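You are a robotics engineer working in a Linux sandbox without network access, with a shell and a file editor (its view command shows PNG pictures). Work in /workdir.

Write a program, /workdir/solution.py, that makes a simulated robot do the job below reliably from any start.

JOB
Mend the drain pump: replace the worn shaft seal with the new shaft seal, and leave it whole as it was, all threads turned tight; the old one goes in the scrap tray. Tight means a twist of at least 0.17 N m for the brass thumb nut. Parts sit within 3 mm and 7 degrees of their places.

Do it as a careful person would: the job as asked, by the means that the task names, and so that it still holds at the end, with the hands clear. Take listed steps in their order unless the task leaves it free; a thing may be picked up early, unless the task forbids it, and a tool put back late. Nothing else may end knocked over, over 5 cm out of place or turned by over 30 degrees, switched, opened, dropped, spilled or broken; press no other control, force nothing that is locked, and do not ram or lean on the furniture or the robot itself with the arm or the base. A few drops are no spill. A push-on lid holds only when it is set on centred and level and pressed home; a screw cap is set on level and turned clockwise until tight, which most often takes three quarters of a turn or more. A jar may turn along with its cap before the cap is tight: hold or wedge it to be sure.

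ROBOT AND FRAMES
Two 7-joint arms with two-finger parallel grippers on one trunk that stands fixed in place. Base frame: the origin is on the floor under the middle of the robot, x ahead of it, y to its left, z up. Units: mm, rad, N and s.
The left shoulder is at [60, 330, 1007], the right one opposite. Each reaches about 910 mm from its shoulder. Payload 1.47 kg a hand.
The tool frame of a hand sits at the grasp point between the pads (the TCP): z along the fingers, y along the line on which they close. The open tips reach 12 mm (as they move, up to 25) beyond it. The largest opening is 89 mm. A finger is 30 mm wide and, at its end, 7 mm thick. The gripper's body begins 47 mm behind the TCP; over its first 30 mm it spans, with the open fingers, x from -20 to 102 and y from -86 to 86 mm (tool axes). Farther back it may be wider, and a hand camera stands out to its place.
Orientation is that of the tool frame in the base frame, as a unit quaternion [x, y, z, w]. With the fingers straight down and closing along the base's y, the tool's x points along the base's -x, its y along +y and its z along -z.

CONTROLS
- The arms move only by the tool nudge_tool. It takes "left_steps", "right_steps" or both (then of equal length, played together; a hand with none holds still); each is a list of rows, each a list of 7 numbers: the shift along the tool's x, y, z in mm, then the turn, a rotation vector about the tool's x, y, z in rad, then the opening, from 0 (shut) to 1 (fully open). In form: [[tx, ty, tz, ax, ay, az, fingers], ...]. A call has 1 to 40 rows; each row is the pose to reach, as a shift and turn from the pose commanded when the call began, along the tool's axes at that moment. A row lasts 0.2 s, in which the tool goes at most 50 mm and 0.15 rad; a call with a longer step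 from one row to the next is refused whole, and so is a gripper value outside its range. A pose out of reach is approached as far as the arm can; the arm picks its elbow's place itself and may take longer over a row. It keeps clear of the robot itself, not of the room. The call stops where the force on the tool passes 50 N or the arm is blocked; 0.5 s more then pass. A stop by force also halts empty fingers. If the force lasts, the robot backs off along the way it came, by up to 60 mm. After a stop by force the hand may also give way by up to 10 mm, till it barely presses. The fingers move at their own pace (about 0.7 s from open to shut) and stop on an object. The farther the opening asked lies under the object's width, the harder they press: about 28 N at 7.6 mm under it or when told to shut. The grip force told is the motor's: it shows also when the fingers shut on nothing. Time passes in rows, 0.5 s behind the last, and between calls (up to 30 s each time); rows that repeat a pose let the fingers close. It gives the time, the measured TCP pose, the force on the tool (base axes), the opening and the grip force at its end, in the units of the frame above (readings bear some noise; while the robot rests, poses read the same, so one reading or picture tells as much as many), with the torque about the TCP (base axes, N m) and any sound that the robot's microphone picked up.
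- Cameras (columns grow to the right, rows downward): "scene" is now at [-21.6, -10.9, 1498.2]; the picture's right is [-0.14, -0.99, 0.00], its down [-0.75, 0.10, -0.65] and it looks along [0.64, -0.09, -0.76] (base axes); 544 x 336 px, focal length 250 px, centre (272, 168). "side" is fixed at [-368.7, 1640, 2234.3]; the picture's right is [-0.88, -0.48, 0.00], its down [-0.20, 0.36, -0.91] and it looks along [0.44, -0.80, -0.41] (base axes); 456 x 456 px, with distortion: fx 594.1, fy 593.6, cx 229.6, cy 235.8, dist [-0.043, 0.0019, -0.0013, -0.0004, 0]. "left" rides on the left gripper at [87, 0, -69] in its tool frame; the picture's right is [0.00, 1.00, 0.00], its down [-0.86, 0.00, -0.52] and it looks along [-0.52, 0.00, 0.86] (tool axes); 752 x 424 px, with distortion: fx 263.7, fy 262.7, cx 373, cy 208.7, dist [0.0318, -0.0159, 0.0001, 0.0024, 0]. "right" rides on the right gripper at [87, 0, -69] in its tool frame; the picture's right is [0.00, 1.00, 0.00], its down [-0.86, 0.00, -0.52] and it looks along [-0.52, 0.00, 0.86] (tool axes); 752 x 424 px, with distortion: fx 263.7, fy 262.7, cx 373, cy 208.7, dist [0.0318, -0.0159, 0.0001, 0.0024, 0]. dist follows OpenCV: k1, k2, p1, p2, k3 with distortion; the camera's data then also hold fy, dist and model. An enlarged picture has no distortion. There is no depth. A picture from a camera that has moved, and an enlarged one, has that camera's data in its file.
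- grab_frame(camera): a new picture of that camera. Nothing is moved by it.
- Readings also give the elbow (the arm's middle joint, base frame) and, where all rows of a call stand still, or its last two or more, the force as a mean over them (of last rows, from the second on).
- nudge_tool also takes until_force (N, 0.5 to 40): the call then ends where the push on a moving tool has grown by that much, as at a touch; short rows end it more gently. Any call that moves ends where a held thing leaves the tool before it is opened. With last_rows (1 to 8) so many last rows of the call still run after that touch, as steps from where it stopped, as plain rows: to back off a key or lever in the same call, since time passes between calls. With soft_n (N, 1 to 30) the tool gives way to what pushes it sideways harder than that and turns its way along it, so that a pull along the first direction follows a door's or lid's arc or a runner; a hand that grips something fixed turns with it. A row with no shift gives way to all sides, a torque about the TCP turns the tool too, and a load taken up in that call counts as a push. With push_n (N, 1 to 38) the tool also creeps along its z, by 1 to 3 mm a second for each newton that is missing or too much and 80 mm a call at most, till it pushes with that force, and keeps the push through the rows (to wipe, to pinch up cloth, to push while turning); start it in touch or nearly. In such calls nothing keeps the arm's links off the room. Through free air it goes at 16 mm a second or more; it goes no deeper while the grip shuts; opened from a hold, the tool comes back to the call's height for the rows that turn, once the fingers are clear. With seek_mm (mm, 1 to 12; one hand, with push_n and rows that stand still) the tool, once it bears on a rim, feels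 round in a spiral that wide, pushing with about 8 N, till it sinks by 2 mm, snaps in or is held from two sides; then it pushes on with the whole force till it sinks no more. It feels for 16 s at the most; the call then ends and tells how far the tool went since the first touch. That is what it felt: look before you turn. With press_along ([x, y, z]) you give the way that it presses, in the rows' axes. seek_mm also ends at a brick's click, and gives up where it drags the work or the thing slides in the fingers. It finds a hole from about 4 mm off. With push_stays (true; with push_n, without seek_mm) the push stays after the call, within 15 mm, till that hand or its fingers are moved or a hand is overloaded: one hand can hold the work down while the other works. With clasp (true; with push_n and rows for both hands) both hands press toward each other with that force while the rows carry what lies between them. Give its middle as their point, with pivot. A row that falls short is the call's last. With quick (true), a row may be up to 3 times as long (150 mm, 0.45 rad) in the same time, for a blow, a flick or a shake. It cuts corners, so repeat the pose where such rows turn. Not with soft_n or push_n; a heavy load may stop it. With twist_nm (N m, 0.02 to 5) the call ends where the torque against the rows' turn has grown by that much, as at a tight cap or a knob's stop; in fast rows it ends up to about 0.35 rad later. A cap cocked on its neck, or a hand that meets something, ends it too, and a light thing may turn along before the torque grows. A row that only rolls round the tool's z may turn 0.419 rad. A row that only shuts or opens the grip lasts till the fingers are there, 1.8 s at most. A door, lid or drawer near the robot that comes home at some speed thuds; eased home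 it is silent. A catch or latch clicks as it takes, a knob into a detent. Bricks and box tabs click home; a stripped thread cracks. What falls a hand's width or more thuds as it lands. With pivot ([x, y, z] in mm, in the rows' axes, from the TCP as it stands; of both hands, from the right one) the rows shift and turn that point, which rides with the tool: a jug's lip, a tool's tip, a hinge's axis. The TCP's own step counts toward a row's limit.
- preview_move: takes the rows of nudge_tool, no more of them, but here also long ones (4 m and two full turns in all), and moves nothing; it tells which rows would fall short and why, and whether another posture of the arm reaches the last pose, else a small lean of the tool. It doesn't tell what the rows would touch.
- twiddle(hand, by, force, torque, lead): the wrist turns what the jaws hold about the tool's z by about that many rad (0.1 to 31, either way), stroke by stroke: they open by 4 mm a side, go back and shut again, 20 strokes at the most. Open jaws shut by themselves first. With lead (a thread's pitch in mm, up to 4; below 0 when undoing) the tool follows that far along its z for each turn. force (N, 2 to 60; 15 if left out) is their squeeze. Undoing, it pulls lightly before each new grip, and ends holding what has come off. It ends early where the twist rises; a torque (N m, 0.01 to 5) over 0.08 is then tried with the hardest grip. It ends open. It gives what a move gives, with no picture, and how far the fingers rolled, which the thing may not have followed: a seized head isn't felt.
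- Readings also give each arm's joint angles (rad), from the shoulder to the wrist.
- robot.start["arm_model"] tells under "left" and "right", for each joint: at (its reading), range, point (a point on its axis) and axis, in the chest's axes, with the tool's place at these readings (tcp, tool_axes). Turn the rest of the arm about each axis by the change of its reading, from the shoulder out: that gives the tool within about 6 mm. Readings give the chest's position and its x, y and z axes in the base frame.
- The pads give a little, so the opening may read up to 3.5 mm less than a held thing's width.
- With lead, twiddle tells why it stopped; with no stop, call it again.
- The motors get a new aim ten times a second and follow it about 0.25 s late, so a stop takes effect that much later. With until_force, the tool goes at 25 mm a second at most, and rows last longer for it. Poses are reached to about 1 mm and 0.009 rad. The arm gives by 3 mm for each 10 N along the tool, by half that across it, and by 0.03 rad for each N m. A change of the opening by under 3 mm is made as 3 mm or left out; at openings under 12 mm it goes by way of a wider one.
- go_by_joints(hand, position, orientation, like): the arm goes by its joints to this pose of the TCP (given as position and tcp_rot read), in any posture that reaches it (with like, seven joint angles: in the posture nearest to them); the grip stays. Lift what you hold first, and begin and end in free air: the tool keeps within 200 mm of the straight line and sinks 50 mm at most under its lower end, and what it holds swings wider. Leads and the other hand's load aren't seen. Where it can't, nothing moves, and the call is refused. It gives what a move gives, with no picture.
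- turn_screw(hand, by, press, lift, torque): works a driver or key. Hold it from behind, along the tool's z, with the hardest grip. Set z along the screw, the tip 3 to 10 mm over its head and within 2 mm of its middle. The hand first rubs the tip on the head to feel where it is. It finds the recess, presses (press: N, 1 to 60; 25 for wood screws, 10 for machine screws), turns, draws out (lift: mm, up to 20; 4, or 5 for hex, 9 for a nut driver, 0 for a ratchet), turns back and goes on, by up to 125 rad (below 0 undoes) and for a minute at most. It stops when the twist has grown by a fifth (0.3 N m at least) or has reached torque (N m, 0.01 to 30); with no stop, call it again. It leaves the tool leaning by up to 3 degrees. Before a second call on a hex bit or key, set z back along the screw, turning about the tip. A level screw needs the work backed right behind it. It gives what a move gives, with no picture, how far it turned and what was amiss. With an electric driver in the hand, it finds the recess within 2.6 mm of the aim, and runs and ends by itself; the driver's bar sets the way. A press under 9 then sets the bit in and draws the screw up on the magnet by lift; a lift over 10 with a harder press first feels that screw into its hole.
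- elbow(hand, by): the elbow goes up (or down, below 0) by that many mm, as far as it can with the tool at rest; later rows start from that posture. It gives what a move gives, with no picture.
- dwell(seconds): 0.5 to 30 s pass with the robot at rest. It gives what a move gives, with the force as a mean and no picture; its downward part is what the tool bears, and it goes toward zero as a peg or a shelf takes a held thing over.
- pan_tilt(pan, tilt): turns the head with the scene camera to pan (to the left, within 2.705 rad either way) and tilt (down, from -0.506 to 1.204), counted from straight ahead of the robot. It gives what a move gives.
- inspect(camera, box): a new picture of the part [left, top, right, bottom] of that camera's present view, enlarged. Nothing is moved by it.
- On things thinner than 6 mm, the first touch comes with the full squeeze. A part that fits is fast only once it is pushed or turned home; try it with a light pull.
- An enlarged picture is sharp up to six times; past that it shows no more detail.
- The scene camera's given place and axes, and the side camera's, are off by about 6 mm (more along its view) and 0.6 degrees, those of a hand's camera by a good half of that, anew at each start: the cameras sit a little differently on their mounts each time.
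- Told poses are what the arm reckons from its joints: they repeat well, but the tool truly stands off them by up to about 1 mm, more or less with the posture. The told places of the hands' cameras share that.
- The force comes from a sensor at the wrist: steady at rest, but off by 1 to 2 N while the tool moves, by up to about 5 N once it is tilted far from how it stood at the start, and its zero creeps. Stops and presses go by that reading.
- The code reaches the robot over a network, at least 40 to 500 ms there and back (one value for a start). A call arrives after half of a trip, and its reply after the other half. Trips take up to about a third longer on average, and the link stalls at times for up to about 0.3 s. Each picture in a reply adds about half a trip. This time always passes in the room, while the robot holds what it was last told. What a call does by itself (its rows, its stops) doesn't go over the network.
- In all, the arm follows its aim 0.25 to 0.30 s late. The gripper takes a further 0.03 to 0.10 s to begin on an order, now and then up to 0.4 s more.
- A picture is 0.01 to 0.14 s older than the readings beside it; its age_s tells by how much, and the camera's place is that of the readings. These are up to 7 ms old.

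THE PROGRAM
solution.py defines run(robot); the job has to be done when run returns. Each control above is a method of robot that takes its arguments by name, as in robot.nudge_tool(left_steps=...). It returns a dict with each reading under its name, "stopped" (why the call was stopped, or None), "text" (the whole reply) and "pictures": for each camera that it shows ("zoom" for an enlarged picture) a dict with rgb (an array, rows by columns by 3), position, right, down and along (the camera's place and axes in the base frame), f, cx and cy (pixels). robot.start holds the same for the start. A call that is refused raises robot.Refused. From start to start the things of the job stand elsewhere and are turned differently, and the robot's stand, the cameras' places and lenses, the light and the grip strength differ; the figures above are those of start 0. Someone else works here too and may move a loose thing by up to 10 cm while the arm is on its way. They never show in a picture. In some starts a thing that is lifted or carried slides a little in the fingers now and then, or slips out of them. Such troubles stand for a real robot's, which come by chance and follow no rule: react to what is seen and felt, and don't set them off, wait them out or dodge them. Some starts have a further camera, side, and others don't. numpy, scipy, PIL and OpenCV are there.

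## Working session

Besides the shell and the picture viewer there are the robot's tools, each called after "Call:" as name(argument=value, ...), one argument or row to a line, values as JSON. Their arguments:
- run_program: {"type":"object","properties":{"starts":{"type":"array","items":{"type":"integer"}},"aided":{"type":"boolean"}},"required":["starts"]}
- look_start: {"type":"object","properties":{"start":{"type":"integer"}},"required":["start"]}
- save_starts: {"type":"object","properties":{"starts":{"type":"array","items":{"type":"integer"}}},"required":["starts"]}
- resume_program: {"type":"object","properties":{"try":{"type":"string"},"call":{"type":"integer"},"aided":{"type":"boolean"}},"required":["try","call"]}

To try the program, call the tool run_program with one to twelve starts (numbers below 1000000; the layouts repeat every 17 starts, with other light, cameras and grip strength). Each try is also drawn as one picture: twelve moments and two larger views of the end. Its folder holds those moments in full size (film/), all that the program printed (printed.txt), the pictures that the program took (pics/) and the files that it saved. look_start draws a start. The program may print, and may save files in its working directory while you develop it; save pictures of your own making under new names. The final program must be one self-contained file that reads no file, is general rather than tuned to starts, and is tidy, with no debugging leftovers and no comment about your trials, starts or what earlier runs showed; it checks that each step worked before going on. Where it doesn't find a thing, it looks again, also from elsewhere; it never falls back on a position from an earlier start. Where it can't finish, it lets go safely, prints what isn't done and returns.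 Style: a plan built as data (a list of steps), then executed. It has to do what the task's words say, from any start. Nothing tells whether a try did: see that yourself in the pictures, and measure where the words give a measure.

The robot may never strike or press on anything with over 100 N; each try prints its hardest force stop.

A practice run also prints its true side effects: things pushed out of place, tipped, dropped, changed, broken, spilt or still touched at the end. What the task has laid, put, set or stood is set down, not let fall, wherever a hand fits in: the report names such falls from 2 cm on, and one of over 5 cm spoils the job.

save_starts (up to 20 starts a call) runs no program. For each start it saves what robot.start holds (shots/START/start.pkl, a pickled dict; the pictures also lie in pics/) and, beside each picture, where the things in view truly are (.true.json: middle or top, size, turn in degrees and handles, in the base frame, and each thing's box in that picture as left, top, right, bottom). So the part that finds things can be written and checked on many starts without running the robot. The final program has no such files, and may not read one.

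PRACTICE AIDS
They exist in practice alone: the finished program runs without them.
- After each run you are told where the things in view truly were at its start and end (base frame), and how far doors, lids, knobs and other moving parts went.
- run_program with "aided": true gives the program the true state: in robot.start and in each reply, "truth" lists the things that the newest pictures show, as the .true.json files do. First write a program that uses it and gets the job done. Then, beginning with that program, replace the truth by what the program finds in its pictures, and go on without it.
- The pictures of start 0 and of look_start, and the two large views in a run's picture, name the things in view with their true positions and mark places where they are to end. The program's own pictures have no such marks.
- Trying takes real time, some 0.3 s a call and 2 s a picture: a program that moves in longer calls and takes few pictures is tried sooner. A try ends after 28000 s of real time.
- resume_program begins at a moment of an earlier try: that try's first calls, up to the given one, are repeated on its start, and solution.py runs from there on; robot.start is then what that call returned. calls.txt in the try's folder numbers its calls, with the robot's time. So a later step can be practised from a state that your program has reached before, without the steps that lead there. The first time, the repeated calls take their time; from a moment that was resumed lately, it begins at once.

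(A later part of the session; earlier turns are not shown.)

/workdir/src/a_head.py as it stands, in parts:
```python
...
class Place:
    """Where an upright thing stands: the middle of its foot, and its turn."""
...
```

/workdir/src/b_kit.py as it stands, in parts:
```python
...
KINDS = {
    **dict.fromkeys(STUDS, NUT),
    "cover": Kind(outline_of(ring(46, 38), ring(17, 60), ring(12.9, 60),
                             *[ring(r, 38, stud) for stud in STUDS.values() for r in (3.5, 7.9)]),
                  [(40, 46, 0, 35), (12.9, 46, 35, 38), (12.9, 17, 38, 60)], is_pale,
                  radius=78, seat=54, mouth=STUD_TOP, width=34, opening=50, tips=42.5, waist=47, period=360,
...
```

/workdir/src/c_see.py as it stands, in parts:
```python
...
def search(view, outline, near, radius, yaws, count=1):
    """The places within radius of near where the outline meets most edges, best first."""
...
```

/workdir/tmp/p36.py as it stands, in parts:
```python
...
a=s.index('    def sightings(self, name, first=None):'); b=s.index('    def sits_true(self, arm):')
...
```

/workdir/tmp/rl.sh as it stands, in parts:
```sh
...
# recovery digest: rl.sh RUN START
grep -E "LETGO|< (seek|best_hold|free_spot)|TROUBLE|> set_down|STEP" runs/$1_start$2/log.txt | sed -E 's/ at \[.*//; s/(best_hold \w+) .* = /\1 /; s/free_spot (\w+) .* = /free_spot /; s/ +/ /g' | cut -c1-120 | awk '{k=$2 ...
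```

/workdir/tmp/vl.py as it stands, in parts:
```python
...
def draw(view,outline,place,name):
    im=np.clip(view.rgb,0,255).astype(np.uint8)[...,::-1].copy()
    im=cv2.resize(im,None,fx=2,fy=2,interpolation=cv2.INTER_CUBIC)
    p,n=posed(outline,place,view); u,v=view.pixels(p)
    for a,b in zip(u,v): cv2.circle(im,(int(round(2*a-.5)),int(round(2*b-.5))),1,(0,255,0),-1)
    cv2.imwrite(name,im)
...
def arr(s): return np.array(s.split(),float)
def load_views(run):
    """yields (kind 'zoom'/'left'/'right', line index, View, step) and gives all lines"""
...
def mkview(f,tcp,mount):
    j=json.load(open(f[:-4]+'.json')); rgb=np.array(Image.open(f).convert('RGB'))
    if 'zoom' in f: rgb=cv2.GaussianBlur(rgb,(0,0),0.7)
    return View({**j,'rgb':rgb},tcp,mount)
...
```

```bash
cd /workdir && for s in $(seq 18 28); do grep -E "< fit sits_true" runs/023_start$s/log.txt | sed -E 's/.* by \[ *([-0-9.]+) +([-0-9.]+).*\] ([-0-9.]+) share (.*)/\4(\1,\2)/' | tr '\n' ' '; echo; done; grep -B3 "< fit sits_true" runs/023_start18/log.txt | grep inspect | cut -c1-40; tail -3 runs/023_start18/calls.txt; ls runs/023_start18/pics | grep zoom.png | tail -12 | tr '\n' ' '; cat tmp/vl.py | head -30
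```

```text
0.91(0.23,0.14) 0.67(0.31,0.04) 0.74(-0.34,0.07) 0.81(-0.47,0.01) 0.55(-0.03,-0.04) 0.81(-0.23,0.1) 0.46(0.16,0.99) 
0.91(-1.01,0.24) 0.63(0.27,0.19) 0.66(-0.09,0.19) 0.81(-0.29,0.15) 0.48(0.06,0.17) 0.84(-0.46,0.47) 0.91(-0.48,0.69) 0.84(-0.82,0.58) 
0.90(0.07,0.16) 0.71(0.24,0.07) 0.73(0.49,0.19) 0.78(0.2,0.17) 0.59(-0.05,0.14) 0.90(0.22,0.09) 0.93(0.16,0.28) 0.85(0.29,0.11) 
0.90(0.17,-0.09) 0.72(0.33,-0.1) 0.73(-0.08,-0.17) 0.85(0.01,-0.26) 0.56(-0.17,-0.26) 0.87(0.31,-0.37) 0.84(-0.29,0.08) 0.85(-0.39,-0.04) 
0.82(-0.31,0.17) 0.58(0.15,0.) 0.65(0.31,0.01) 0.70(0.61,0.1) 0.46(0.11,0.08) 0.86(0.04,-0.09) 0.93(-0.56,0.16) 0.91(-0.6,0.11) 
0.90(-1.,0.15) 0.69(-0.8,0.13) 0.66(0.45,0.17) 0.79(-0.93,0.29) 0.59(-0.62,0.16) 0.83(-0.39,0.37) 0.84(-2.68,2.22) 0.80(-0.81,0.9) 0.81(-0.63,0.59) 
0.91(-0.36,0.22) 0.72(-0.16,0.17) 0.77(-0.55,0.21) 0.69(-0.36,0.16) 0.62(-0.23,0.27) 0.89(-0.6,0.43) 0.88(0.,0.3) 0.86(-0.51,0.39) 

0.94(-0.,0.08) 0.69(-0.12,0.22) 0.78(-0.44,0.19) 0.87(0.29,0.27) 0.59(0.27,0.21) 0.83(0.35,0.03) 0.91(0.3,0.13) 0.86(-0.48,0.35) 

0.84(0.74,0.06) 0.64(0.29,-0.07) 0.66(0.6,-0.1) 0.80(0.69,0.) 0.44(0.29,0.05) 0.83(0.6,-0.13) 0.79(0.67,-0.31) 0.87(0.62,-0.26) 
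  775.1   #484 inspect left tcp [715.4 1
  837.3   #535 inspect left tcp [715.5 1
  881.7   #569 inspect left tcp [715.7 1
  945.1   #619 inspect left tcp [714.4 1
 1005.2   #667 inspect left tcp [715.6 1
 1040.4   #696 inspect left tcp [691.9 1
 1151.0   #755 inspect left tcp [692.8  
838 1252.5 s nudge_tool
839 1253.7 s nudge_tool
840 1255.0 s nudge_tool
656_zoom.png 659_zoom.png 673_zoom.png 706_zoom.png 711_zoom.png 722_zoom.png 735_zoom.png 738_zoom.png 751_zoom.png 796_zoom.png 799_zoom.png 812_zoom.png import sys,pickle,time,glob,os
for f in ('a_head','b_kit','c_see'): exec(open(f'/workdir/src/{f}.py').read())
np.set_printoptions(precision=2,suppress=True,linewidth=200)
def draw(view,outline,place,name):
    im=np.clip(view.rgb,0,255).astype(np.uint8)[...,::-1].copy()
    im=cv2.resize(im,None,fx=2,fy=2,interpolation=cv2.INTER_CUBIC)
    p,n=posed(outline,place,view); u,v=view.pixels(p)
    for a,b in zip(u,v): cv2.circle(im,(int(round(2*a-.5)),int(round(2*b-.5))),1,(0,255,0),-1)
    cv2.imwrite(name,im)
import re,json
from PIL import Image
def arr(s): return np.array(s.split(),float)
def load_views(run):
    """yields (kind 'zoom'/'left'/'right', line index, View, step) and gives all lines"""
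    L=open(f'/workdir/runs/{run}/log.txt').read().splitlines()
    files=sorted(f for f in glob.glob(f'/workdir/runs/{run}/pics/*.png') if not os.path.basename(f).startswith('000_'))
    files.sort(key=lambda f:int(os.path.basename(f).split('_')[0]))
    out=[];k=0;step=''
    for i,l in enumerate(L):
        if ' STEP ' in l: step=l.split('STEP ')[1]
        m=re.search(r'#\d+ (grab_frame|inspect) (\w+) tcp \[(.*?)\] mount \[(.*?)\]',l)
        if m:
            out.append((m[1],i,files[k],arr(m[3]),arr(m[4]),step)); k+=1
    assert k==len(files),(k,len(files))
    return L,out
def mkview(f,tcp,mount):
    j=json.load(open(f[:-4]+'.json')); rgb=np.array(Image.open(f).convert('RGB'))
    if 'zoom' in f: rgb=cv2.GaussianBlur(rgb,(0,0),0.7)
    return View({**j,'rgb':rgb},tcp,mount)
def load_drop(f):
```

```bash
cd /workdir && cat > tmp/st1.py <<'E'
exec(open('/workdir/tmp/vl.py').read())
def sits(run):
    L,V=load_views(run); out=[]
    for k,i,f,tcp,mount,step in V:
        if k=='inspect' and 'fit sits_true' in L[i+1]:
            m=re.search(r'Place\(\[(.*?)\],(.*?)\)',L[i+1]); name=' '.join(step.split()[2:-2])
            out.append((name,mkview(f,tcp,mount),Place(arr(m[1]),float(m[2])),f))
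    return out
if __name__=='__main__':
    ims=[]
    S=sits('023_start18')+[s for s in sits('023_start23')][6:7]
    for name,v,p,f in S:
        draw(v,KINDS[name].outline,p,'/tmp/a.png'); ims.append(cv2.resize(cv2.imread('/tmp/a.png'),(400,400)))
    cv2.imwrite('/workdir/tmp/o.png',np.vstack([np.hstack(ims[:4]),np.hstack(ims[4:8])]))
E
python3 tmp/st1.py
```

```text
(no output)
```

View /workdir/tmp/o.png

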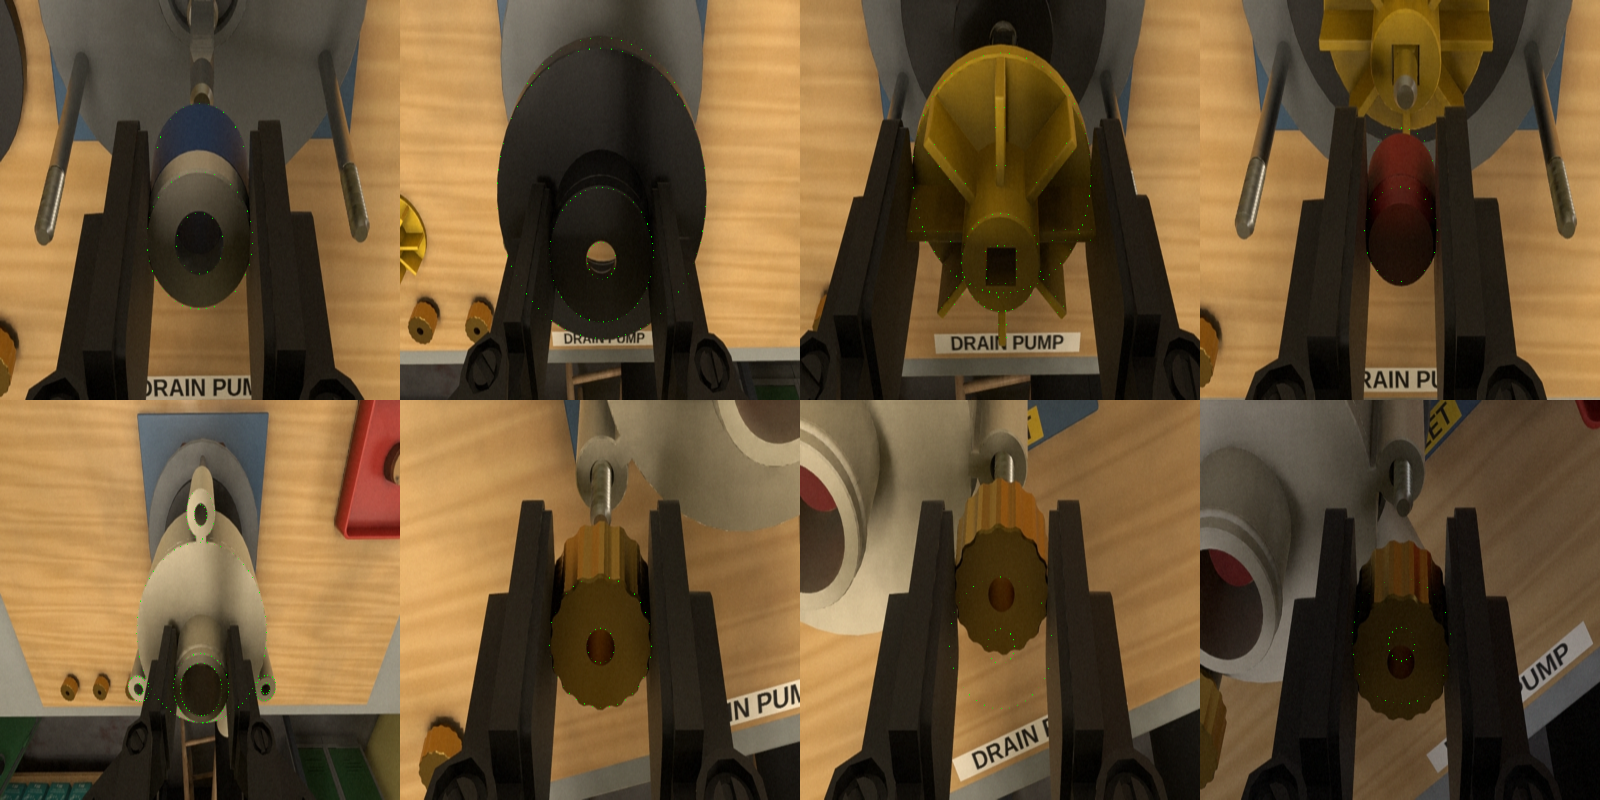

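```bash
cd /workdir && n=$(grep -n TROUBLE runs/023_start27/log.txt | head -1 | cut -d: -f1); sed -n "$((n-14)),$((n+22))p" runs/023_start27/log.txt | cut -c1-220 | grep -v TRUTH; echo; grep -A14 "> unpin" runs/023_start22/log.txt | grep -B3 -A12 "0.   -0.  -110\|-110" | head -24 | cut -c1-200
```

```text
  697.5   #354 l 3 [ 1.29  0.13 -4.5   0.    0.    0.    0.  ]  p [667.5 129.5 850.3] F [ -2.33   0.95 -12.96] Tz 0.02 w 26.1 ff 27.6 roll -3 q [ 51  52 -51  77  41  70] 
  699.0   #355 l 3 [-0.81 -0.33 -4.5   0.    0.    0.    0.  ]  p [667.6 129.3 857.8] F [ -2.58   0.86 -11.41] Tz 0.01 w 26.1 ff 27.9 roll -3 q [ 52  51 -51  77  41  70] 
  700.5   #356 l 3 [-0.89 -0.3  -4.5   0.    0.    0.    0.  ]  p [667.6 129.5 866.3] F [-0.43 -0.02 -0.31] Tz 0.03 w 26.1 ff 28.6 roll -3 q [ 52  51 -52  77  40  71] 
  702.0   #357 l 3 [-0.14  0.01 -4.5   0.    0.    0.    0.  ]  p [667.  129.4 866.1] F [-0.24  0.01 -0.32] Tz 0.02 w 26.1 ff 28.1 roll -3 q [ 52  51 -52  77  40  71] 
  703.6   #358 l 3 [-0.07 -0.   -4.5   0.    0.    0.    0.  ]  p [666.6 129.5 870.3] F [-0.15  0.01 -0.35] Tz 0.01 w 26.1 ff 28.1 roll -2 q [ 52  50 -52  77  40  71] 
  705.0   #359 l 3 [-0.04 -0.   -4.5   0.    0.    0.    0.  ]  p [667.1 129.8 874.7] F [-0.18  0.04 -0.26] Tz 0.03 w 26.1 ff 27.7 roll -2 q [ 52  50 -52  77  39  72] 
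  706.5   #360 l 3 [-0.05 -0.01 -4.5   0.    0.    0.    0.  ]  p [666.6 129.7 879.3] F [-0.19  0.06 -0.34] Tz 0.02 w 26.1 ff 27.8 roll -2 q [ 52  50 -52  76  39  72] 
  706.5 > unpin 
  708.2   #361 r 4 [-13.71   3.73 -13.5    0.     0.     0.     0.  ]  p [605.9 112.3 816.3] F [ 0.49 -0.24  1.14] Tz 0.02 w 0.0 ff 22.8 roll 99 q [ 175  -65 -114   93 -102   55] 
  709.5   #362 r 2 [-4.6   0.01 -6.54  0.   -0.   -0.    0.  ]  p [606.3 111.9 824. ] F [ 0.14 -0.07  0.18] Tz -0.02 w 0.0 ff 22.5 roll 99 q [ 175  -64 -113   93 -101   56] 
  710.9   #363 r 4 [   0.    0. -110.    0.    0.   -0.    0.]  p [554.6  98.5 899.7] F [ 0.04  0.03 -0.02] Tz -0.03 w 0.0 ff 22.9 roll 98 q [ 167  -54 -104  104  -94   60] 
  712.0   #364 r 2 [  0.13  -0.21 -17.69  -0.     0.01   0.     0.  ]  p [553.6  99.  899.4] F [ 0.24 -0.27 -0.02] Tz 0.01 w 0.0 ff 22.8 roll 98 q [ 167  -54 -104  104  -94   60] 
  713.1   #365 r 2 [ -0.68  -0.94 -17.44  -0.     0.     0.     0.  ]  p [553.6  99.  899.4] F [ 0.14 -0.37 -0.02] Tz 0.0 w 0.0 ff 23.5 roll 98 q [ 167  -54 -104  104  -94   60] 
  714.3   #366 r 2 [ -0.68  -0.93 -17.45  -0.     0.     0.     0.  ]  p [553.6  99.  899.4] F [ 0.14 -0.37 -0.12] Tz 0.0 w 0.0 ff 22.4 roll 98 q [ 167  -54 -104  104  -94   60] 
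  714.3 TROUBLE Trouble('the right hand cannot get to [545.  96. 914.]') at [('take_off', 1424), ('park', 1152), ('unpin', 1286), ('travel', 686)]
  714.3 STEP make safe call 366
  714.3 > unpin 
  714.3 < free_spot left worn seal (((179.87,0.12))) = ([531.36   0.31 740.8 ],179.87)
  714.3 > set_down left [531.36   0.31 740.8 ] 179.87
  715.7   #367 l 2 [ 0.41  0.18 -7.95  0.    0.    0.    0.  ]  p [668.1 130.3 887. ] F [-0.28  0.14 -0.24] Tz 0.03 w 26.1 ff 27.8 roll -2 q [ 52  50 -54  75  40  74] 
  718.0   #368 l 4 [-78.65  75.21  -0.22   0.    -0.     0.     0.  ]  p [593.8  63.1 887.6] F [15.62  8.54 -2.14] Tz -0.7 w 26.1 ff 28.1 roll 15 q [ 44  32 -23  89  16  64] 
  719.9   #369 l 2 [-5.04  8.36  0.85  0.03  0.04 -0.01  0.  ]  p [589.3  50.6 890.3] F [11.72  6.24  3.06] Tz -0.41 w 26.1 ff 27.7 roll 31 q [24 28  5 92 -5 59] 
  721.2   #370 l 2 [-0.75 -4.15  3.15 -0.02 -0.02  0.    0.  ]  p [587.6  52.4 889.1] F [10.62  2.14  5.16] Tz -0.18 w 26.1 ff 28.1 roll 30 q [23 28  6 92 -4 60] 
  722.6   #371 l 2 [ 1.01 -2.38  1.92 -0.01 -0.    0.01  0.  ]  p [587.5  52.6 888. ] F [ 8.92 -0.06  6.86] Tz -0.06 w 26.1 ff 27.8 roll 30 q [23 28  6 92 -4 60] 
  722.6 TROUBLE Trouble('the left hand cannot get to [589.  55. 887.]') at [('make_safe', 1555), ('park', 1154), ('set_down', 1139), ('carry', 900), ('travel', 686)]
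  722.6 STEP make safe call 371
  722.6 > unpin 
  722.6 < free_spot left worn seal (((179.87,0.11))) = ([531.36   0.31 740.8 ],179.87)
  722.6 > set_down left [531.36   0.31 740.8 ] 179.87
  724.8   #372 l 4 [-0.16  0.48 80.28 -0.01 -0.   -0.    0.  ]  p [590.1  50.8 868.2] F [11.52 -0.86 19.96] Tz 0.03 w 26.1 ff 27.7 roll 46 q [ -7  40  46  90 -30  64] 
  725.9   #373 l 3 [-1.87 -2.49 60.5   0.01  0.01  0.    0.  ]  p [590.1  50.7 868.1] F [11.42 -0.86 19.66] Tz 0.03 w 26.1 ff 28.0 roll 46 q [ -7  40  46  90 -30  64] 
  727.0   #374 l 3 [-1.87 -2.59 60.4   0.01  0.01  0.    0.  ]  p [590.1  50.7 868.1] F [11.52 -0.86 19.86] Tz 0.02 w 26.1 ff 28.0 roll 46 q [ -7  40  46  90 -30  64] 
  728.0   #375 l 3 [-1.87 -2.59 60.4   0.01  0.01  0.    0.  ]  p [590.1  50.7 868.1] F [11.42 -0.96 19.86] Tz 0.02 w 26.1 ff 27.4 roll 46 q [ -7  40  46  90 -30  64] 
  728.0 TROUBLE Trouble('the left hand cannot get to [588.  53. 808.]') at [('make_safe', 1555), ('park', 1154), ('set_down', 1139), ('carry', 900), ('travel', 686)]
  728.0 STEP make safe call 375
  728.0 > unpin 
  728.0 < free_spot left worn seal (((179.87,-0.69))) = ([531.36   0.31 740.8 ],179.87)

  570.4   #303 r 5 [-17.58   3.3  -15.05   0.     0.     0.     0.  ]  p [606.6 117.  839.5] F [-0.12  0.   -0.07] Tz -0.02 w 0.0 ff 22.4 roll 127 q [ 56  39 -18  99 -25  11] 
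  571.6   #304 r 2 [-4.59 -0.   -6.55 -0.    0.    0.    0.  ]  p [606.6 116.6 847.3] F [-0.14  0.36  0.11] Tz -0.05 w 0.0 ff 22.6 roll 128 q [ 55  38 -18  99 -25  12] 
  572.8   #305 r 2 [17.46 -3.11 15.38  0.01  0.03 -0.01  0.  ]  p [602.7 113.1 823.8] F [-0.04  0.26  0.11] Tz -0.04 w 0.0 ff 22.4 roll 128 q [ 54  40 -17  99 -25  12] 
  574.4   #306 r 4 [  -0.   -0. -110.    0.   -0.   -0.    0.]  p [541.8  95.5 914.9] F [-0.04 -0.14  0.01] Tz 0.0 w 0.0 ff 22.8 roll 125 q [ 61  21 -19 112 -30  19] 
  579.5   #307 r 22 [  96.82 -344.63 -186.06    1.02    0.11    2.62    0.  ]  p [ 454.1 -284.5 1012. ] F [-0.74  0.16  0.11] Tz 0.02 w 0.0 ff 22.8 roll 17 q [ 56 -14 -43 119 -13  79] 
  581.7   #308 r 7 [-81.66  72.04 -15.73   0.05   0.12   0.76   0.  ]  p [ 430.3 -389.9 1038.8] F [-0.34 -0.14  0.01] Tz 0.0 w 0.0 ff 22.6 roll -17 q [ 40 -28 -40 125 -18  78] 
  582.8   #309 r 2 [-0.36  0.27  1.7  -0.    0.   -0.    0.  ]  p [ 429.4 -389.7 1036.3] F [-0.34 -0.24  0.01] Tz -0.01 w 0.0 ff 22.9 roll -17 q [ 40 -28 -40 125 -18  78] 
  582.8 > locate_pump 
  585.1   #310 l 7 [ 93.39 204.39 -33.33  -0.     0.     0.     1.  ]  p [649.9 129.5 924.5] F [0.12 0.09 0.04] Tz -0.01 w 88.5 ff 0.0 roll 17 q [23 32 -6 80  3 68] 
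  585.1   #311 grab_frame left tcp [649.9 129.5 924.5] mount [-1.73  2.9   2.36  0.09 -0.11 -0.06] 
  585.1   TRUTH new seal [475, -71, 748] y-133 t0; back plate [665, 131, 798] y-90 t0; impeller [555, 334, 750] y-90 t0; pump cover [691, 364, 770] y-90 t0; impeller cap [584, 400, 746] y-90 t0; nut [
  585.1   #312 inspect left tcp [649.9 129.5 924.5] mount [-1.73  2.9   2.36  0.09 -0.11 -0.06] [248, 0, 504, 274]
  585.1 < fit locate_pump from Place([665.3  131.05 740.1 ],0.34) by [-0.24 -0.1   0.  ] -0.15 share 0.46
  585.1 < pump Place([665.05 130.95 740.1 ],0.19)
--
  679.6 > unpin 
  681.1   #373 r 4 [-12.84   4.3  -13.69   0.     0.     0.     0.  ]  p [603.  114.2 817. ] F [0.63 0.01 2.55] Tz -0.01 w 0.0 ff 22.6 roll 99 q [ 175  -65 -113   93 -102   56] 
  682.3   #374 r 2 [-4.59 -0.01 -6.55 -0.   -0.    0.    0.  ]  p [602.2 115.1 824.5] F [-0.23  0.08 -0.29] Tz -0.04 w 0.0 ff 22.4 roll 100 q [ 175  -65 -113   93 -101   57] 
  683.9   #375 r 4 [   0.    0. -110.   -0.    0.    0.    0.]  p [541.   98.  914.4] F [-0.23  0.08 -0.19] Tz -0.03 w 0.0 ff 22.7 roll 98 q [ 166  -52 -101  106  -92   62] 
  689.0   #376 r 22 [  96.84 -346.94 -184.95    1.02    0.12    2.62    0.  ]  p [ 454.  -285.8 1010.1] F [-0.73 -0.42  0.11] Tz 0.01 w 0.0 ff 22.6 roll -3 q [ 93 -38 -67 117 -34  89] 
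  691.2   #377 r 7 [-81.8   72.51 -15.68   0.05   0.12   0.76   0.  ]  p [ 430.  -390.1 1036.4] F [-0.43 -0.12 -0.19] Tz -0.01 w 0.0 ff 22.7 roll -32 q [ 66 -44 -54 123 -34  87] 
  691.2 < free_spot left worn seal (((180.34,-0.03))) = ([531.18  -0.81 740.1 ],180.34)
  691.2 > set_down left [531.18  -0.81 740.1 ] 180.34
  692.5   #378 l 2 [  0.4   -0.31 -11.35  -0.    -0.     0.     0.  ]  p [666.5 131.1 884.8] F [-0.23 -0.06  0.06] Tz 0.0 w 26.1 ff 27.8 roll 17 q [21 37 -4 78  3 65] 
```

```bash
cd /workdir && n=$(grep -n "STEP take off impeller" runs/023_start24/log.txt | head -1 | cut -d: -f1); sed -n "$n,$((n+100))p" runs/023_start24/log.txt | sed -E 's/ q \[.*\]//; s/ roll [-0-9]+//' | cut -c1-150 | grep -v TRUTH | awk 'NR<30 || NR>52'
```

```text
  551.0 STEP take off impeller call 318
  551.0 > locate_pump 
  554.1   #319 l 8 [ 62.83 269.64 -33.54  -0.     0.     0.     1.  ]  p [700.7 133.  924.4] F [ 0.    0.13 -0.02] Tz -0.01 w 88.8 ff 0.0 
  554.1   #320 grab_frame left tcp [700.7 133.  924.4] mount [-2.47 -3.39 -0.19  0.08  0.09  0.06] 
  554.1   #321 inspect left tcp [700.7 133.  924.4] mount [-2.47 -3.39 -0.19  0.08  0.09  0.06] [254, 0, 505, 282]
  554.1 < fit locate_pump from Place([715.91 132.09 740.1 ],0.31) by [ 0.17 -0.16  0.  ] -0.03 share 0.56
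  554.1 < pump Place([716.08 131.93 740.1 ],0.27)
  554.1 < lean [716.08 131.93 808.1 ] 893.10 55.80 = 0
  554.1 > grip left impeller Place([716.08 131.93 808.1 ],0.27) 180.27 0
  556.7   #322 l 2 [15.37  0.99 33.2  -0.    0.    0.    0.79]  p [716.1 131.  889.5] F [-0.1   0.13  0.28] Tz 0.02 w 69.6 ff 0.0 
  557.8   #323 l 2 [-0.02 -0.93 -1.6   0.   -0.   -0.01  0.79]  p [716.1 131.9 891.2] F [0.   0.03 0.08] Tz 0.01 w 69.6 ff 0.2 
  559.0   #324 l 2 [-0.05  0.09 33.29 -0.   -0.   -0.    0.79]  p [715.5 132.5 858. ] F [0.1  0.13 0.48] Tz 0.01 w 69.6 ff 0.1 
  560.3   #325 l 3 [0.   0.   0.   0.   0.   0.   0.79]  p [715.5 132.6 858.1] F [0.04 0.16 0.26] Tz 0.0 w 69.6 ff 0.1 
  563.2   #326 l 7 [ 0.23  0.2  26.05  0.    0.    0.    0.79] {'until_force': '6'} p [716.7 132.3 832.7] F [ 0.26 -0.03  0.02] Tz 0.02 w 69.6 ff 0.1 
  564.7   #327 l 3 [0. 0. 0. 0. 0. 0. 0.]  p [716.7 131.4 833.2] F [ 0.05 -0.47  0.  ] Tz 0.02 w 55.7 ff 27.4 
  564.7 < grip left impeller Place([716.08 131.93 808.1 ],0.27) 180.27 0 = True
  566.0   #328 l 3 [ 0.02  0.17 -4.5   0.    0.    0.    0.  ]  p [716.7 131.5 833.2] F [ 3.32 -1.32 -5.63] Tz 0.02 w 55.7 ff 27.8 
  567.5   #329 l 3 [ 1.16  0.48 -4.5   0.    0.    0.    0.  ]  p [716.7 131.5 833.2] F [  4.79  -2.14 -11.59] Tz 0.01 w 55.7 ff 27.5 
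  568.8   #330 l 3 [ 1.49  0.77 -4.5   0.    0.    0.    0.  ]  p [716.5 131.6 833.2] F [  3.32  -1.18 -15.38] Tz 0.02 w 55.7 ff 27.5 
  570.0   #331 l 3 [ 1.16  0.43 -4.5   0.    0.    0.    0.  ]  p [716.7 131.5 833.8] F [ -0.96   0.14 -19.2 ] Tz 0.01 w 55.7 ff 28.3 
  571.3   #332 l 3 [-0.34 -0.05 -4.5   0.    0.    0.    0.  ]  p [716.2 132.  834.1] F [  0.44   0.57 -19.76] Tz 0.02 w 55.7 ff 27.7 
  572.6   #333 l 3 [ 0.16 -0.19 -4.5   0.    0.    0.    0.  ]  p [715.8 132.3 835.5] F [  0.85   0.19 -19.93] Tz 0.01 w 55.7 ff 28.5 
  573.9   #334 l 3 [ 0.3  -0.06 -4.5   0.    0.    0.    0.  ]  p [715.7 132.5 836. ] F [  0.79  -0.48 -19.77] Tz 0.03 w 55.7 ff 27.2 
  575.7   #335 l 3 [ 0.27  0.17 -4.5   0.    0.    0.    0.  ]  p [714.8 132.8 836. ] F [  0.97   0.21 -20.31] Tz 0.01 w 55.7 ff 28.1 stopped in row 3
  577.0   #336 l 3 [ 0.18 -0.11 -4.51  0.    0.    0.    0.  ]  p [714.8 132.8 836. ] F [  0.01   0.15 -12.73] Tz 0.02 w 55.7 ff 27.2 
  578.3   #337 l 3 [-0.16 -0.09 -4.5   0.    0.    0.    0.  ]  p [714.3 133.1 836.1] F [  2.24  -0.7  -17.73] Tz 0.02 w 55.7 ff 27.9 
  579.6   #338 l 3 [ 0.62  0.22 -4.53  0.    0.    0.    0.  ]  p [713.2 133.8 836.3] F [ -0.28  -0.04 -19.77] Tz 0.02 w 55.7 ff 27.7 
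  580.9   #339 l 3 [-0.26 -0.02 -4.49  0.    0.    0.    0.  ]  p [712.6 134.3 836.3] F [  1.09  -0.29 -20.03] Tz 0.03 w 55.7 ff 27.3 
  582.1   #340 l 3 [ 0.22  0.07 -4.51  0.    0.    0.    0.  ]  p [712.1 134.4 836.4] F [  1.42   0.17 -20.12] Tz 0.03 w 55.7 ff 27.8 
  615.2   #364 l 3 [ 0.27 -0.36 -4.6   0.    0.    0.    0.  ]  p [706.6 138.5 837.4] F [  2.19  -1.06 -12.54] Tz 0.03 w 55.7 ff 27.5 
  616.5   #365 l 3 [-0.    0.14 -4.58  0.    0.    0.    0.  ]  p [705.7 139.1 837.4] F [  1.71  -0.77 -18.34] Tz 0.05 w 55.7 ff 27.4 
  617.4   #366 l 3 [-0.17  0.04 -4.54  0.    0.    0.    0.  ]  p [705.7 139.1 837.4] F [  2.16  -1.43 -18.38] Tz 0.04 w 55.7 ff 28.0 
  618.9   #367 l 3 [-0.02  0.27 -4.58  0.    0.    0.    0.  ]  p [705.2 139.8 837.4] F [  2.74  -0.04 -17.97] Tz 0.07 w 55.7 ff 28.0 
  621.6   #368 l 3 [ 0.19 -0.21 -4.59  0.    0.    0.    0.  ]  p [704.4 140.1 837.4] F [  4.09   1.15 -18.6 ] Tz 0.08 w 55.7 ff 27.4 
  622.5   #369 l 3 [ 0.67 -0.62 -4.65  0.    0.    0.    0.  ]  p [704.3 140.1 837.4] F [  4.46   1.27 -18.78] Tz 0.07 w 55.7 ff 27.6 
  623.8   #370 l 3 [ 0.74 -0.66 -4.66  0.    0.    0.    0.  ]  p [703.1 141.2 837.4] F [  5.5    0.59 -19.52] Tz 0.12 w 55.7 ff 27.5 
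  624.7   #371 l 3 [ 0.73 -0.43 -4.67  0.    0.    0.    0.  ]  p [703.  141.2 837.4] F [  5.56   0.67 -19.28] Tz 0.11 w 55.7 ff 28.0 
  626.2   #372 l 3 [ 0.73 -0.45 -4.67  0.    0.    0.    0.  ]  p [702.  142.1 837.9] F [  5.58   0.15 -19.71] Tz 0.12 w 55.7 ff 27.7 
  626.2 TROUBLE Trouble('the left hand makes no headway') at [('take_off', 1419), ('bear', 741)]
  626.2 STEP make safe call 372
  626.2 < free_spot left impeller (((180.27,-9.62))) = ([605.11 336.41 740.1 ],180.27)
  626.2 > set_down left [605.11 336.41 740.1 ] 180.27
  627.4   #373 l 2 [-15.04  -5.04   1.85  -0.05  -0.     0.01   0.  ]  p [692.4 147.8 855.6] F [  7.76   1.67 -20.98] Tz 0.02 w 55.7 ff 27.3 
  628.4   #374 l 2 [  5.1    4.19 -24.33  -0.01  -0.01   0.01   0.  ]  p [701.1 140.5 892.7] F [-0.24  0.07  0.42] Tz 0.0 w 55.7 ff 27.9 
  629.5   #375 l 2 [ 2.58 -3.18 13.68  0.01 -0.01 -0.01  0.  ]  p [700.3 144.4 874.5] F [-0.24  0.37 -0.58] Tz 0.02 w 55.7 ff 28.1 
  630.6   #376 l 2 [ 0.35  0.87 -4.38  0.    0.01  0.    0.  ]  p [700.9 143.3 878.4] F [-0.44  0.37 -0.68] Tz 0.02 w 55.7 ff 28.1 
  632.5   #377 l 5 [ -59.1  -130.93    9.82    0.     -0.      0.      0.  ]  p [639.9 273.8 878.3] F [ 0.16  0.17 -0.58] Tz 0.01 w 55.7 ff 27.2 
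  634.0   #378 l 4 [16.36  0.03 95.98  0.   -0.    0.    0.  ]  p [640.  273.6 780.9] F [-0.14  0.37 -0.48] Tz 0.02 w 55.7 ff 27.9 
  635.2   #379 l 3 [-28.99 -63.07   4.83   0.    -0.     0.     0.  ]  p [610.2 336.9 781.3] F [-0.04  0.37 -0.78] Tz 0.03 w 55.7 ff 27.7 
  636.5   #380 l 3 [0. 0. 0. 0. 0. 0. 0.]  p [610.2 336.8 781.4] F [ 0.03  0.31 -0.8 ] Tz 0.03 w 55.7 ff 28.2 
  638.5   #381 l 12 [ 4.79  0.02 28.04  0.    0.    0.    0.  ] {'until_force': '3'} p [610.5 336.8 769.3] F [-0.07  0.16  0.12] Tz 0.03 w 55.7 ff 27.
  640.6   #382 l 3 [0.25 0.   1.48 0.   0.   0.   0.  ]  p [610.7 336.8 769. ] F [0.31 0.08 1.92] Tz 0.01 w 55.7 ff 28.2 
  641.9   #383 l 3 [ 0.46 -0.18 -1.3   0.    0.    0.    0.  ]  p [610.8 336.8 768.9] F [0.01 0.06 3.03] Tz 0.02 w 55.7 ff 27.9 
  643.4   #384 l 3 [0.   0.   0.   0.   0.   0.   0.79]  p [610.8 336.8 769. ] F [-0.01  0.14  0.91] Tz 0.03 w 69.6 ff 0.0 
  645.1   #385 l 5 [ -20.58   -0.11 -120.35   -0.     -0.      0.      0.79]  p [610.5 337.  890.3] F [0.03 0.26 0.42] Tz 0.03 w 69.6 ff 0.1 
  645.1 > unpin 
  646.8   #386 r 5 [-18.23   3.46 -17.02   0.     0.     0.     0.  ]  p [655.8 119.2 842. ] F [-0.06 -0.17  0.03] Tz 0.01 w 0.0 ff 15.5 
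  647.9   #387 r 2 [-4.57 -0.01 -6.57 -0.   -0.    0.    0.  ]  p [655.2 119.  850.2] F [-0.17  0.12  0.02] Tz 0.0 w 0.0 ff 15.1 
  649.0   #388 r 2 [17.6  -3.72 17.51  0.01  0.03 -0.    0.  ]  p [652.8 114.4 825.2] F [-0.27  0.12 -0.18] Tz 0.0 w 0.0 ff 15.3 
  650.4   #389 r 4 [  -0.    0. -110.    0.   -0.   -0.    0.]  p [592.3  97.4 916. ] F [-0.17 -0.18 -0.18] Tz 0.02 w 0.0 ff 15.3 
  655.5   #390 r 22 [ 129.97 -335.35 -206.98    1.02    0.11    2.62    0.  ]  p [ 464.8 -284.6 1011.7] F [-1.17  0.32  0.02] Tz -0.01 w 0.0 ff 15.2 
  657.6   #391 r 7 [-90.63  66.25 -14.3    0.05   0.12   0.76   0.  ]  p [ 429.4 -390.2 1037.6] F [-1.27  0.02  0.02] Tz -0.01 w 0.0 ff 16.0 
  658.7   #392 r 2 [ 0.73 -0.03  0.55  0.    0.    0.    0.  ]  p [ 430.8 -389.9 1037.7] F [-1.37 -0.08 -0.18] Tz -0.01 w 0.0 ff 15.1 
  662.1   #393 r 1 [0 0 0 0 0 0 0] go_by_joints p [ 430.1 -390.  1037.6] F [-1.37 -0.08 -0.28] Tz -0.01 w 0.0 ff 14.8 
  663.1   #394 r 2 [0.15 0.28 0.6  0.   0.   0.01 0.  ]  p [ 429.9 -390.6 1036.3] F [-1.47  0.12 -0.18] Tz -0.01 w 0.0 ff 15.2 
  663.1 STEP take off impeller call 394
  663.1 > locate_pump 
  666.0   #395 l 7 [ 82.95 205.25 -48.31  -0.     0.17  -0.     1.  ]  p [700.5 131.8 924.8] F [ 0.23 -0.24  0.52] Tz 0.01 w 88.3 ff 0.1 
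  666.0   #396 grab_frame left tcp [700.5 131.8 924.8] mount [-2.47 -3.39 -0.19  0.08  0.09  0.06] 
  666.0   #397 inspect left tcp [700.5 131.8 924.8] mount [-2.47 -3.39 -0.19  0.08  0.09  0.06] [252, 0, 502, 281]
  666.0 < fit locate_pump from Place([698.08 147.93 740.1 ],6.27) by [-0.58 -0.47  0.  ] 0.48 share 0.53
  667.8   #398 l 2 [-18.02 -13.95   0.5   -0.    -0.    -0.11   1.  ]  p [683.6 145.8 924.4] F [-0.17 -0.64  0.42] Tz 0.01 w 88.3 ff 0.0 
  667.8   #399 grab_frame left tcp [683.6 145.8 924.4] mount [-2.47 -3.39 -0.19  0.08  0.09  0.06] 
  667.8   #400 inspect left tcp [683.6 145.8 924.4] mount [-2.47 -3.39 -0.19  0.08  0.09  0.06] [252, 0, 502, 283]
  667.8 < fit locate_pump from Place([697.5  147.46 740.1 ],6.76) by [0.05 0.35 0.  ] -0.02 share 0.56
```

```bash
cd /workdir && cat > tmp/pull.py <<'E'
import re,sys,glob
for d in sorted(glob.glob('runs/017_*')+glob.glob('runs/023_*')+sum([glob.glob(f'runs/{r}_*') for r in sys.argv[1:]],[])):
    try: L=open(d+'/log.txt').read().splitlines()
    except: continue
    step=None;res={}
    for l in L:
        if ' STEP ' in l: step=l.split('STEP ')[1].rsplit(' call',1)[0]
        m=re.search(r'#\d+ l \d+ \[(.*?)\].*? p \[(.*?)\] F \[(.*?)\]',l)
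        if m and step and step.startswith('take off') and step[9:] in('cap','impeller','worn seal'):
            F=float(m[3].split()[2]); 
            if F<-4: res.setdefault(step[9:],[]).append(-F)
    print(d[5:],'  '.join('%s %.0f(%d)'%(k,max(v),len(v)) for k,v in res.items()))
E
python3 tmp/pull.py; grep -h "#335" runs/023_start24/log.txt | cut -c150-; grep -n "#335" -A0 runs/023_start24/log.txt | head -1 >/dev/null; for s in 22 27 19; do grep -A4 "> pin" runs/023_start$s/log.txt | grep " r " | cut -c1-200; done
```

```text
017_start0 cap 7(2)  impeller 12(5)  worn seal 10(8)
017_start1 cap 10(2)  impeller 19(5)  worn seal 11(8)
017_start10 cap 13(2)  impeller 9(5)  worn seal 16(8)
017_start11 cap 17(2)  impeller 18(6)  worn seal 12(8)
017_start2 cap 11(2)  impeller 16(6)  worn seal 12(8)
017_start3 cap 13(2)  impeller 17(6)  worn seal 10(8)
017_start4 cap 12(2)  impeller 14(6)  worn seal 9(8)
017_start5 impeller 17(7)  worn seal 7(7)
017_start6 cap 17(3)  impeller 12(6)  worn seal 15(8)
017_start7 cap 17(2)  impeller 19(6)  worn seal 15(8)
017_start8 
017_start9 cap 10(2)  impeller 16(5)  worn seal 11(6)
023_start17 
023_start18 cap 8(1)  impeller 10(5)  worn seal 10(7)
023_start19 cap 7(1)  impeller 13(5)  worn seal 15(8)
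023_start20 cap 7(1)  impeller 17(6)  worn seal 13(7)
023_start21 cap 8(1)  impeller 17(5)  worn seal 15(8)
023_start22 cap 16(3)  impeller 18(6)  worn seal 15(8)
023_start23 cap 8(1)  impeller 10(6)  worn seal 8(7)
023_start24 cap 10(2)  impeller 20(45)  worn seal 11(8)
023_start25 cap 14(2)  impeller 16(6)  worn seal 16(9)
023_start26 cap 7(1)  impeller 17(7)  worn seal 6(6)
023_start27 cap 7(1)  impeller 18(5)  worn seal 13(8)
023_start28 cap 9(1)  impeller 15(6)  worn seal 10(8)
5 -5 56  4 72] stopped in row 3 (left hand): the arm was blocked; the commanded pose is no
  472.7   #238 r 7 [ 0.    0.    0.   -0.   -0.   -2.78  0.47]  p [ 429.7 -390.2 1036.2] F [ 0.  -0.1 -0.2] Tz 0.0 w 41.7 ff 0.1 roll 142 q [ 43 -29 -43 125 -20  78] 
  476.4   #239 r 14 [145.71 477.04 121.51  -0.24  -0.58  -0.76   0.  ]  p [538.5  97.  914.4] F [-0.1  0.4 -0.6] Tz -0.03 w 0.0 ff 22.5 roll 126 q [ 65  21 -23 112 -27  19] 
  478.0   #240 r 4 [ -4.06  -1.17 111.11   0.    -0.    -0.     0.  ]  p [603.9 112.9 826. ] F [ 0.2  0.4 -0.3] Tz -0.02 w 0.0 ff 22.6 roll 129 q [ 56  40 -18  99 -23  12] 
  631.3   #342 r 7 [ 0.    0.    0.   -0.   -0.   -2.78  0.  ]  p [ 429.8 -389.9 1036.7] F [-0.44 -0.24  0.01] Tz -0.01 w 0.0 ff 23.0 roll 121 q [ 74 -53 -56 122 -42  93] 
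  635.7   #343 r 14 [146.   477.   119.52  -0.24  -0.58  -0.76   0.  ]  p [539.7  95.  914.2] F [-0.24  0.36  0.11] Tz -0.04 w 0.0 ff 22.8 roll 99 q [ 171  -39 -115  107  -81   48] 
  637.6   #344 r 4 [ -3.52   1.53 110.34  -0.    -0.     0.     0.  ]  p [603.3 113.9 824.9] F [-0.24  0.16  0.31] Tz -0.02 w 0.0 ff 22.6 roll 100 q [ 175  -64 -114   93 -100   56] 
  474.6   #222 r 7 [ 0.    0.    0.   -0.   -0.   -2.78  0.47]  p [ 431.2 -390.7 1036.4] F [0.6 0.  0.3] Tz -0.01 w 42.0 ff 0.1 roll 127 q [ 68 -46 -55 123 -36  88] 
  478.6   #223 r 14 [147.21 474.73 122.76  -0.24  -0.58  -0.76   0.  ]  p [537.7  95.1 914.3] F [ 0.4 -0.1  0.1] Tz 0.0 w 0.0 ff 22.4 roll 148 q [ 89  28 -48 114   4  17] 
  479.9   #224 r 2 [-1.93 -0.69 -0.25 -0.   -0.    0.    0.  ]  p [540.1  94.9 916.5] F [ 0.6  0.1 -0.2] Tz -0.02 w 0.0 ff 22.9 roll 149 q [ 88  28 -47 114   4  17] 
  654.2   #328 r 7 [ 0.    0.    0.   -0.   -0.   -2.78  0.  ]  p [ 430.1 -390.3 1036. ] F [-0.14 -0.22 -0.17] Tz 0.0 w 0.0 ff 22.9 roll 124 q [ 70 -48 -56 123 -38  89] 
  658.4   #329 r 14 [147.69 475.51 120.34  -0.24  -0.58  -0.76   0.  ]  p [538.7  96.1 915.1] F [-0.14 -0.22 -0.37] Tz 0.0 w 0.0 ff 22.7 roll 99 q [ 171  -38 -115  107  -80   48] 
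  659.7   #330 r 2 [-1.8  -1.37  0.64  0.   -0.    0.    0.  ]  p [541.8  95.5 916.3] F [ 0.06 -0.02 -0.67] Tz 0.0 w 0.0 ff 22.5 roll 100 q [ 171  -39 -115  107  -80   48] 
  495.2   #273 r 7 [ 0.    0.    0.   -0.   -0.   -2.78  0.47]  p [ 430.4 -389.7 1037.6] F [-0.4  0.2  0. ] Tz 0.0 w 41.9 ff 0.0 roll 133 q [ 59 -38 -52 124 -29  83] 
  498.1   #274 r 11 [ 72.61 346.44 122.68  -0.24  -0.58  -0.76   0.  ]  p [538.9 -52.5 914.7] F [-0.4  0.   0. ] Tz -0.01 w 0.0 ff 21.2 roll 142 q [ 81   8 -51 135 -23   7] 
  499.9   #275 r 4 [ -3.28  -0.61 111.2    0.    -0.    -0.     0.  ]  p [603.1 -36.1 825. ] F [-0.9  0.2  0.1] Tz -0.04 w 0.0 ff 21.3 roll 155 q [ 51  29 -23 123  -6  -3] 
  643.7   #373 r 7 [ 0.    0.    0.   -0.   -0.   -2.78  0.  ]  p [ 430.2 -389.6 1037.5] F [ 0.23  0.22 -0.06] Tz -0.01 w 0.0 ff 21.4 roll 115 q [ 82 -62 -56 121 -48 100] 
  646.8   #374 r 11 [ 72.95 346.6  122.5   -0.24  -0.58  -0.76   0.  ]  p [538.6 -52.9 914.2] F [ 0.33  0.12 -0.16] Tz -0.05 w 0.0 ff 21.3 roll 103 q [131 -51 -88 128 -94  54] 
  648.3   #375 r 4 [ -3.8   -0.11 111.45  -0.    -0.     0.     0.  ]  p [604.  -34.9 824.9] F [ 0.23  0.22 -0.36] Tz -0.06 w 0.0 ff 21.1 roll 102 q [ 147  -60 -107  115 -106   50] 
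```

```bash
cd /workdir && ls tmp/*.py | tr '\n' ' '; grep -l "arm_model" tmp/*.py; grep -n "STEP" runs/023_start24/log.txt | cut -c1-70 | head -16; grep -E "< calibrate|< touch_top|< fit survey|spot_tray|> set_down|< find new" runs/023_start24/log.txt | head -12 | cut -c1-170; cat tmp/ed.py
```

```text
tmp/col.py tmp/dm.py tmp/ed.py tmp/lg.py tmp/lp.py tmp/lp2.py tmp/lp3.py tmp/lp4.py tmp/mock.py tmp/nuts.py tmp/nuts2.py tmp/p1.py tmp/p30.py tmp/p31.py tmp/p32.py tmp/p33.py tmp/p34.py tmp/p35.py tmp/p36.py tmp/p37.py tmp/p38.py tmp/p39.py tmp/pose.py tmp/pose2.py tmp/pull.py tmp/sk.py tmp/sk2.py tmp/sk3.py tmp/sk4.py tmp/sm.py tmp/sn.py tmp/sp.py tmp/st1.py tmp/v1.py tmp/v2.py tmp/v3.py tmp/v4.py tmp/v5.py tmp/v6.py tmp/vl.py tmp/xa.py tmp/xb.py tmp/xc.py tmp/xd.py tmp/xdrop.py tmp/mock.py
1:    0.0 STEP get ready call 0
6:    9.8 STEP find pump call 4
12:   13.4 STEP measure pump call 7
37:   40.1 STEP survey call 24
93:   74.8 STEP unscrew left nut call 49
156:  186.9 STEP unscrew right nut call 102
213:  289.6 STEP unscrew far nut call 149
321:  448.4 STEP take off cover call 247
363:  491.4 STEP take off cap call 278
418:  551.0 STEP take off impeller call 318
481:  626.2 STEP make safe call 372
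507:  663.1 STEP take off impeller call 394
551:  704.6 STEP make safe call 422
559:  717.1 STEP take off impeller call 428
567:  720.0 STEP take off back plate call 431
606:  757.0 STEP take off worn seal call 459
   25.5 < calibrate Place([711.72 131.06 739.81],-0.00) = ([-2.47 -3.54  0.06  0.08  0.09  0.06],Place([715.47 131.1  739.81],0.08),0.59)
   37.7 < touch_top [715.47 131.1  853.81] 25 25 16 3 = 0.29
   46.7 < fit survey from Place([709.47 129.1  740.1 ],0.08) by [ 0.06  1.02 -3.01] -0.12 share 0.49
   48.6 < spot_tray [695.7  -38.92 740.1 ] 260 = (Place([667.51 -80.42 740.1 ],77.01),1.02)
   74.8 < find new seal right = Place([ 546.86 -115.    740.1 ],0.00)
  170.8 > set_down left [540.13 265.41 740.1 ] 180.18
  272.3 > set_down left [540.63 326.27 740.1 ] 180.04
  431.1 > set_down left [540.97 385.97 740.1 ] 180.05
  475.6 > set_down left [745.62 366.68 740.1 ] 180.18
  533.8 > set_down left [634.47 401.65 740.1 ] 180.31
  626.2 > set_down left [605.11 336.41 740.1 ] 180.27
  740.8 > set_down left [542.94 179.51 740.1 ] 186.82
def sub(f,a,b):
    f='/workdir/src/'+f
    s=open(f).read(); assert s.count(a)==1,(f,a,s.count(a)); open(f,'w').write(s.replace(a,b))
```

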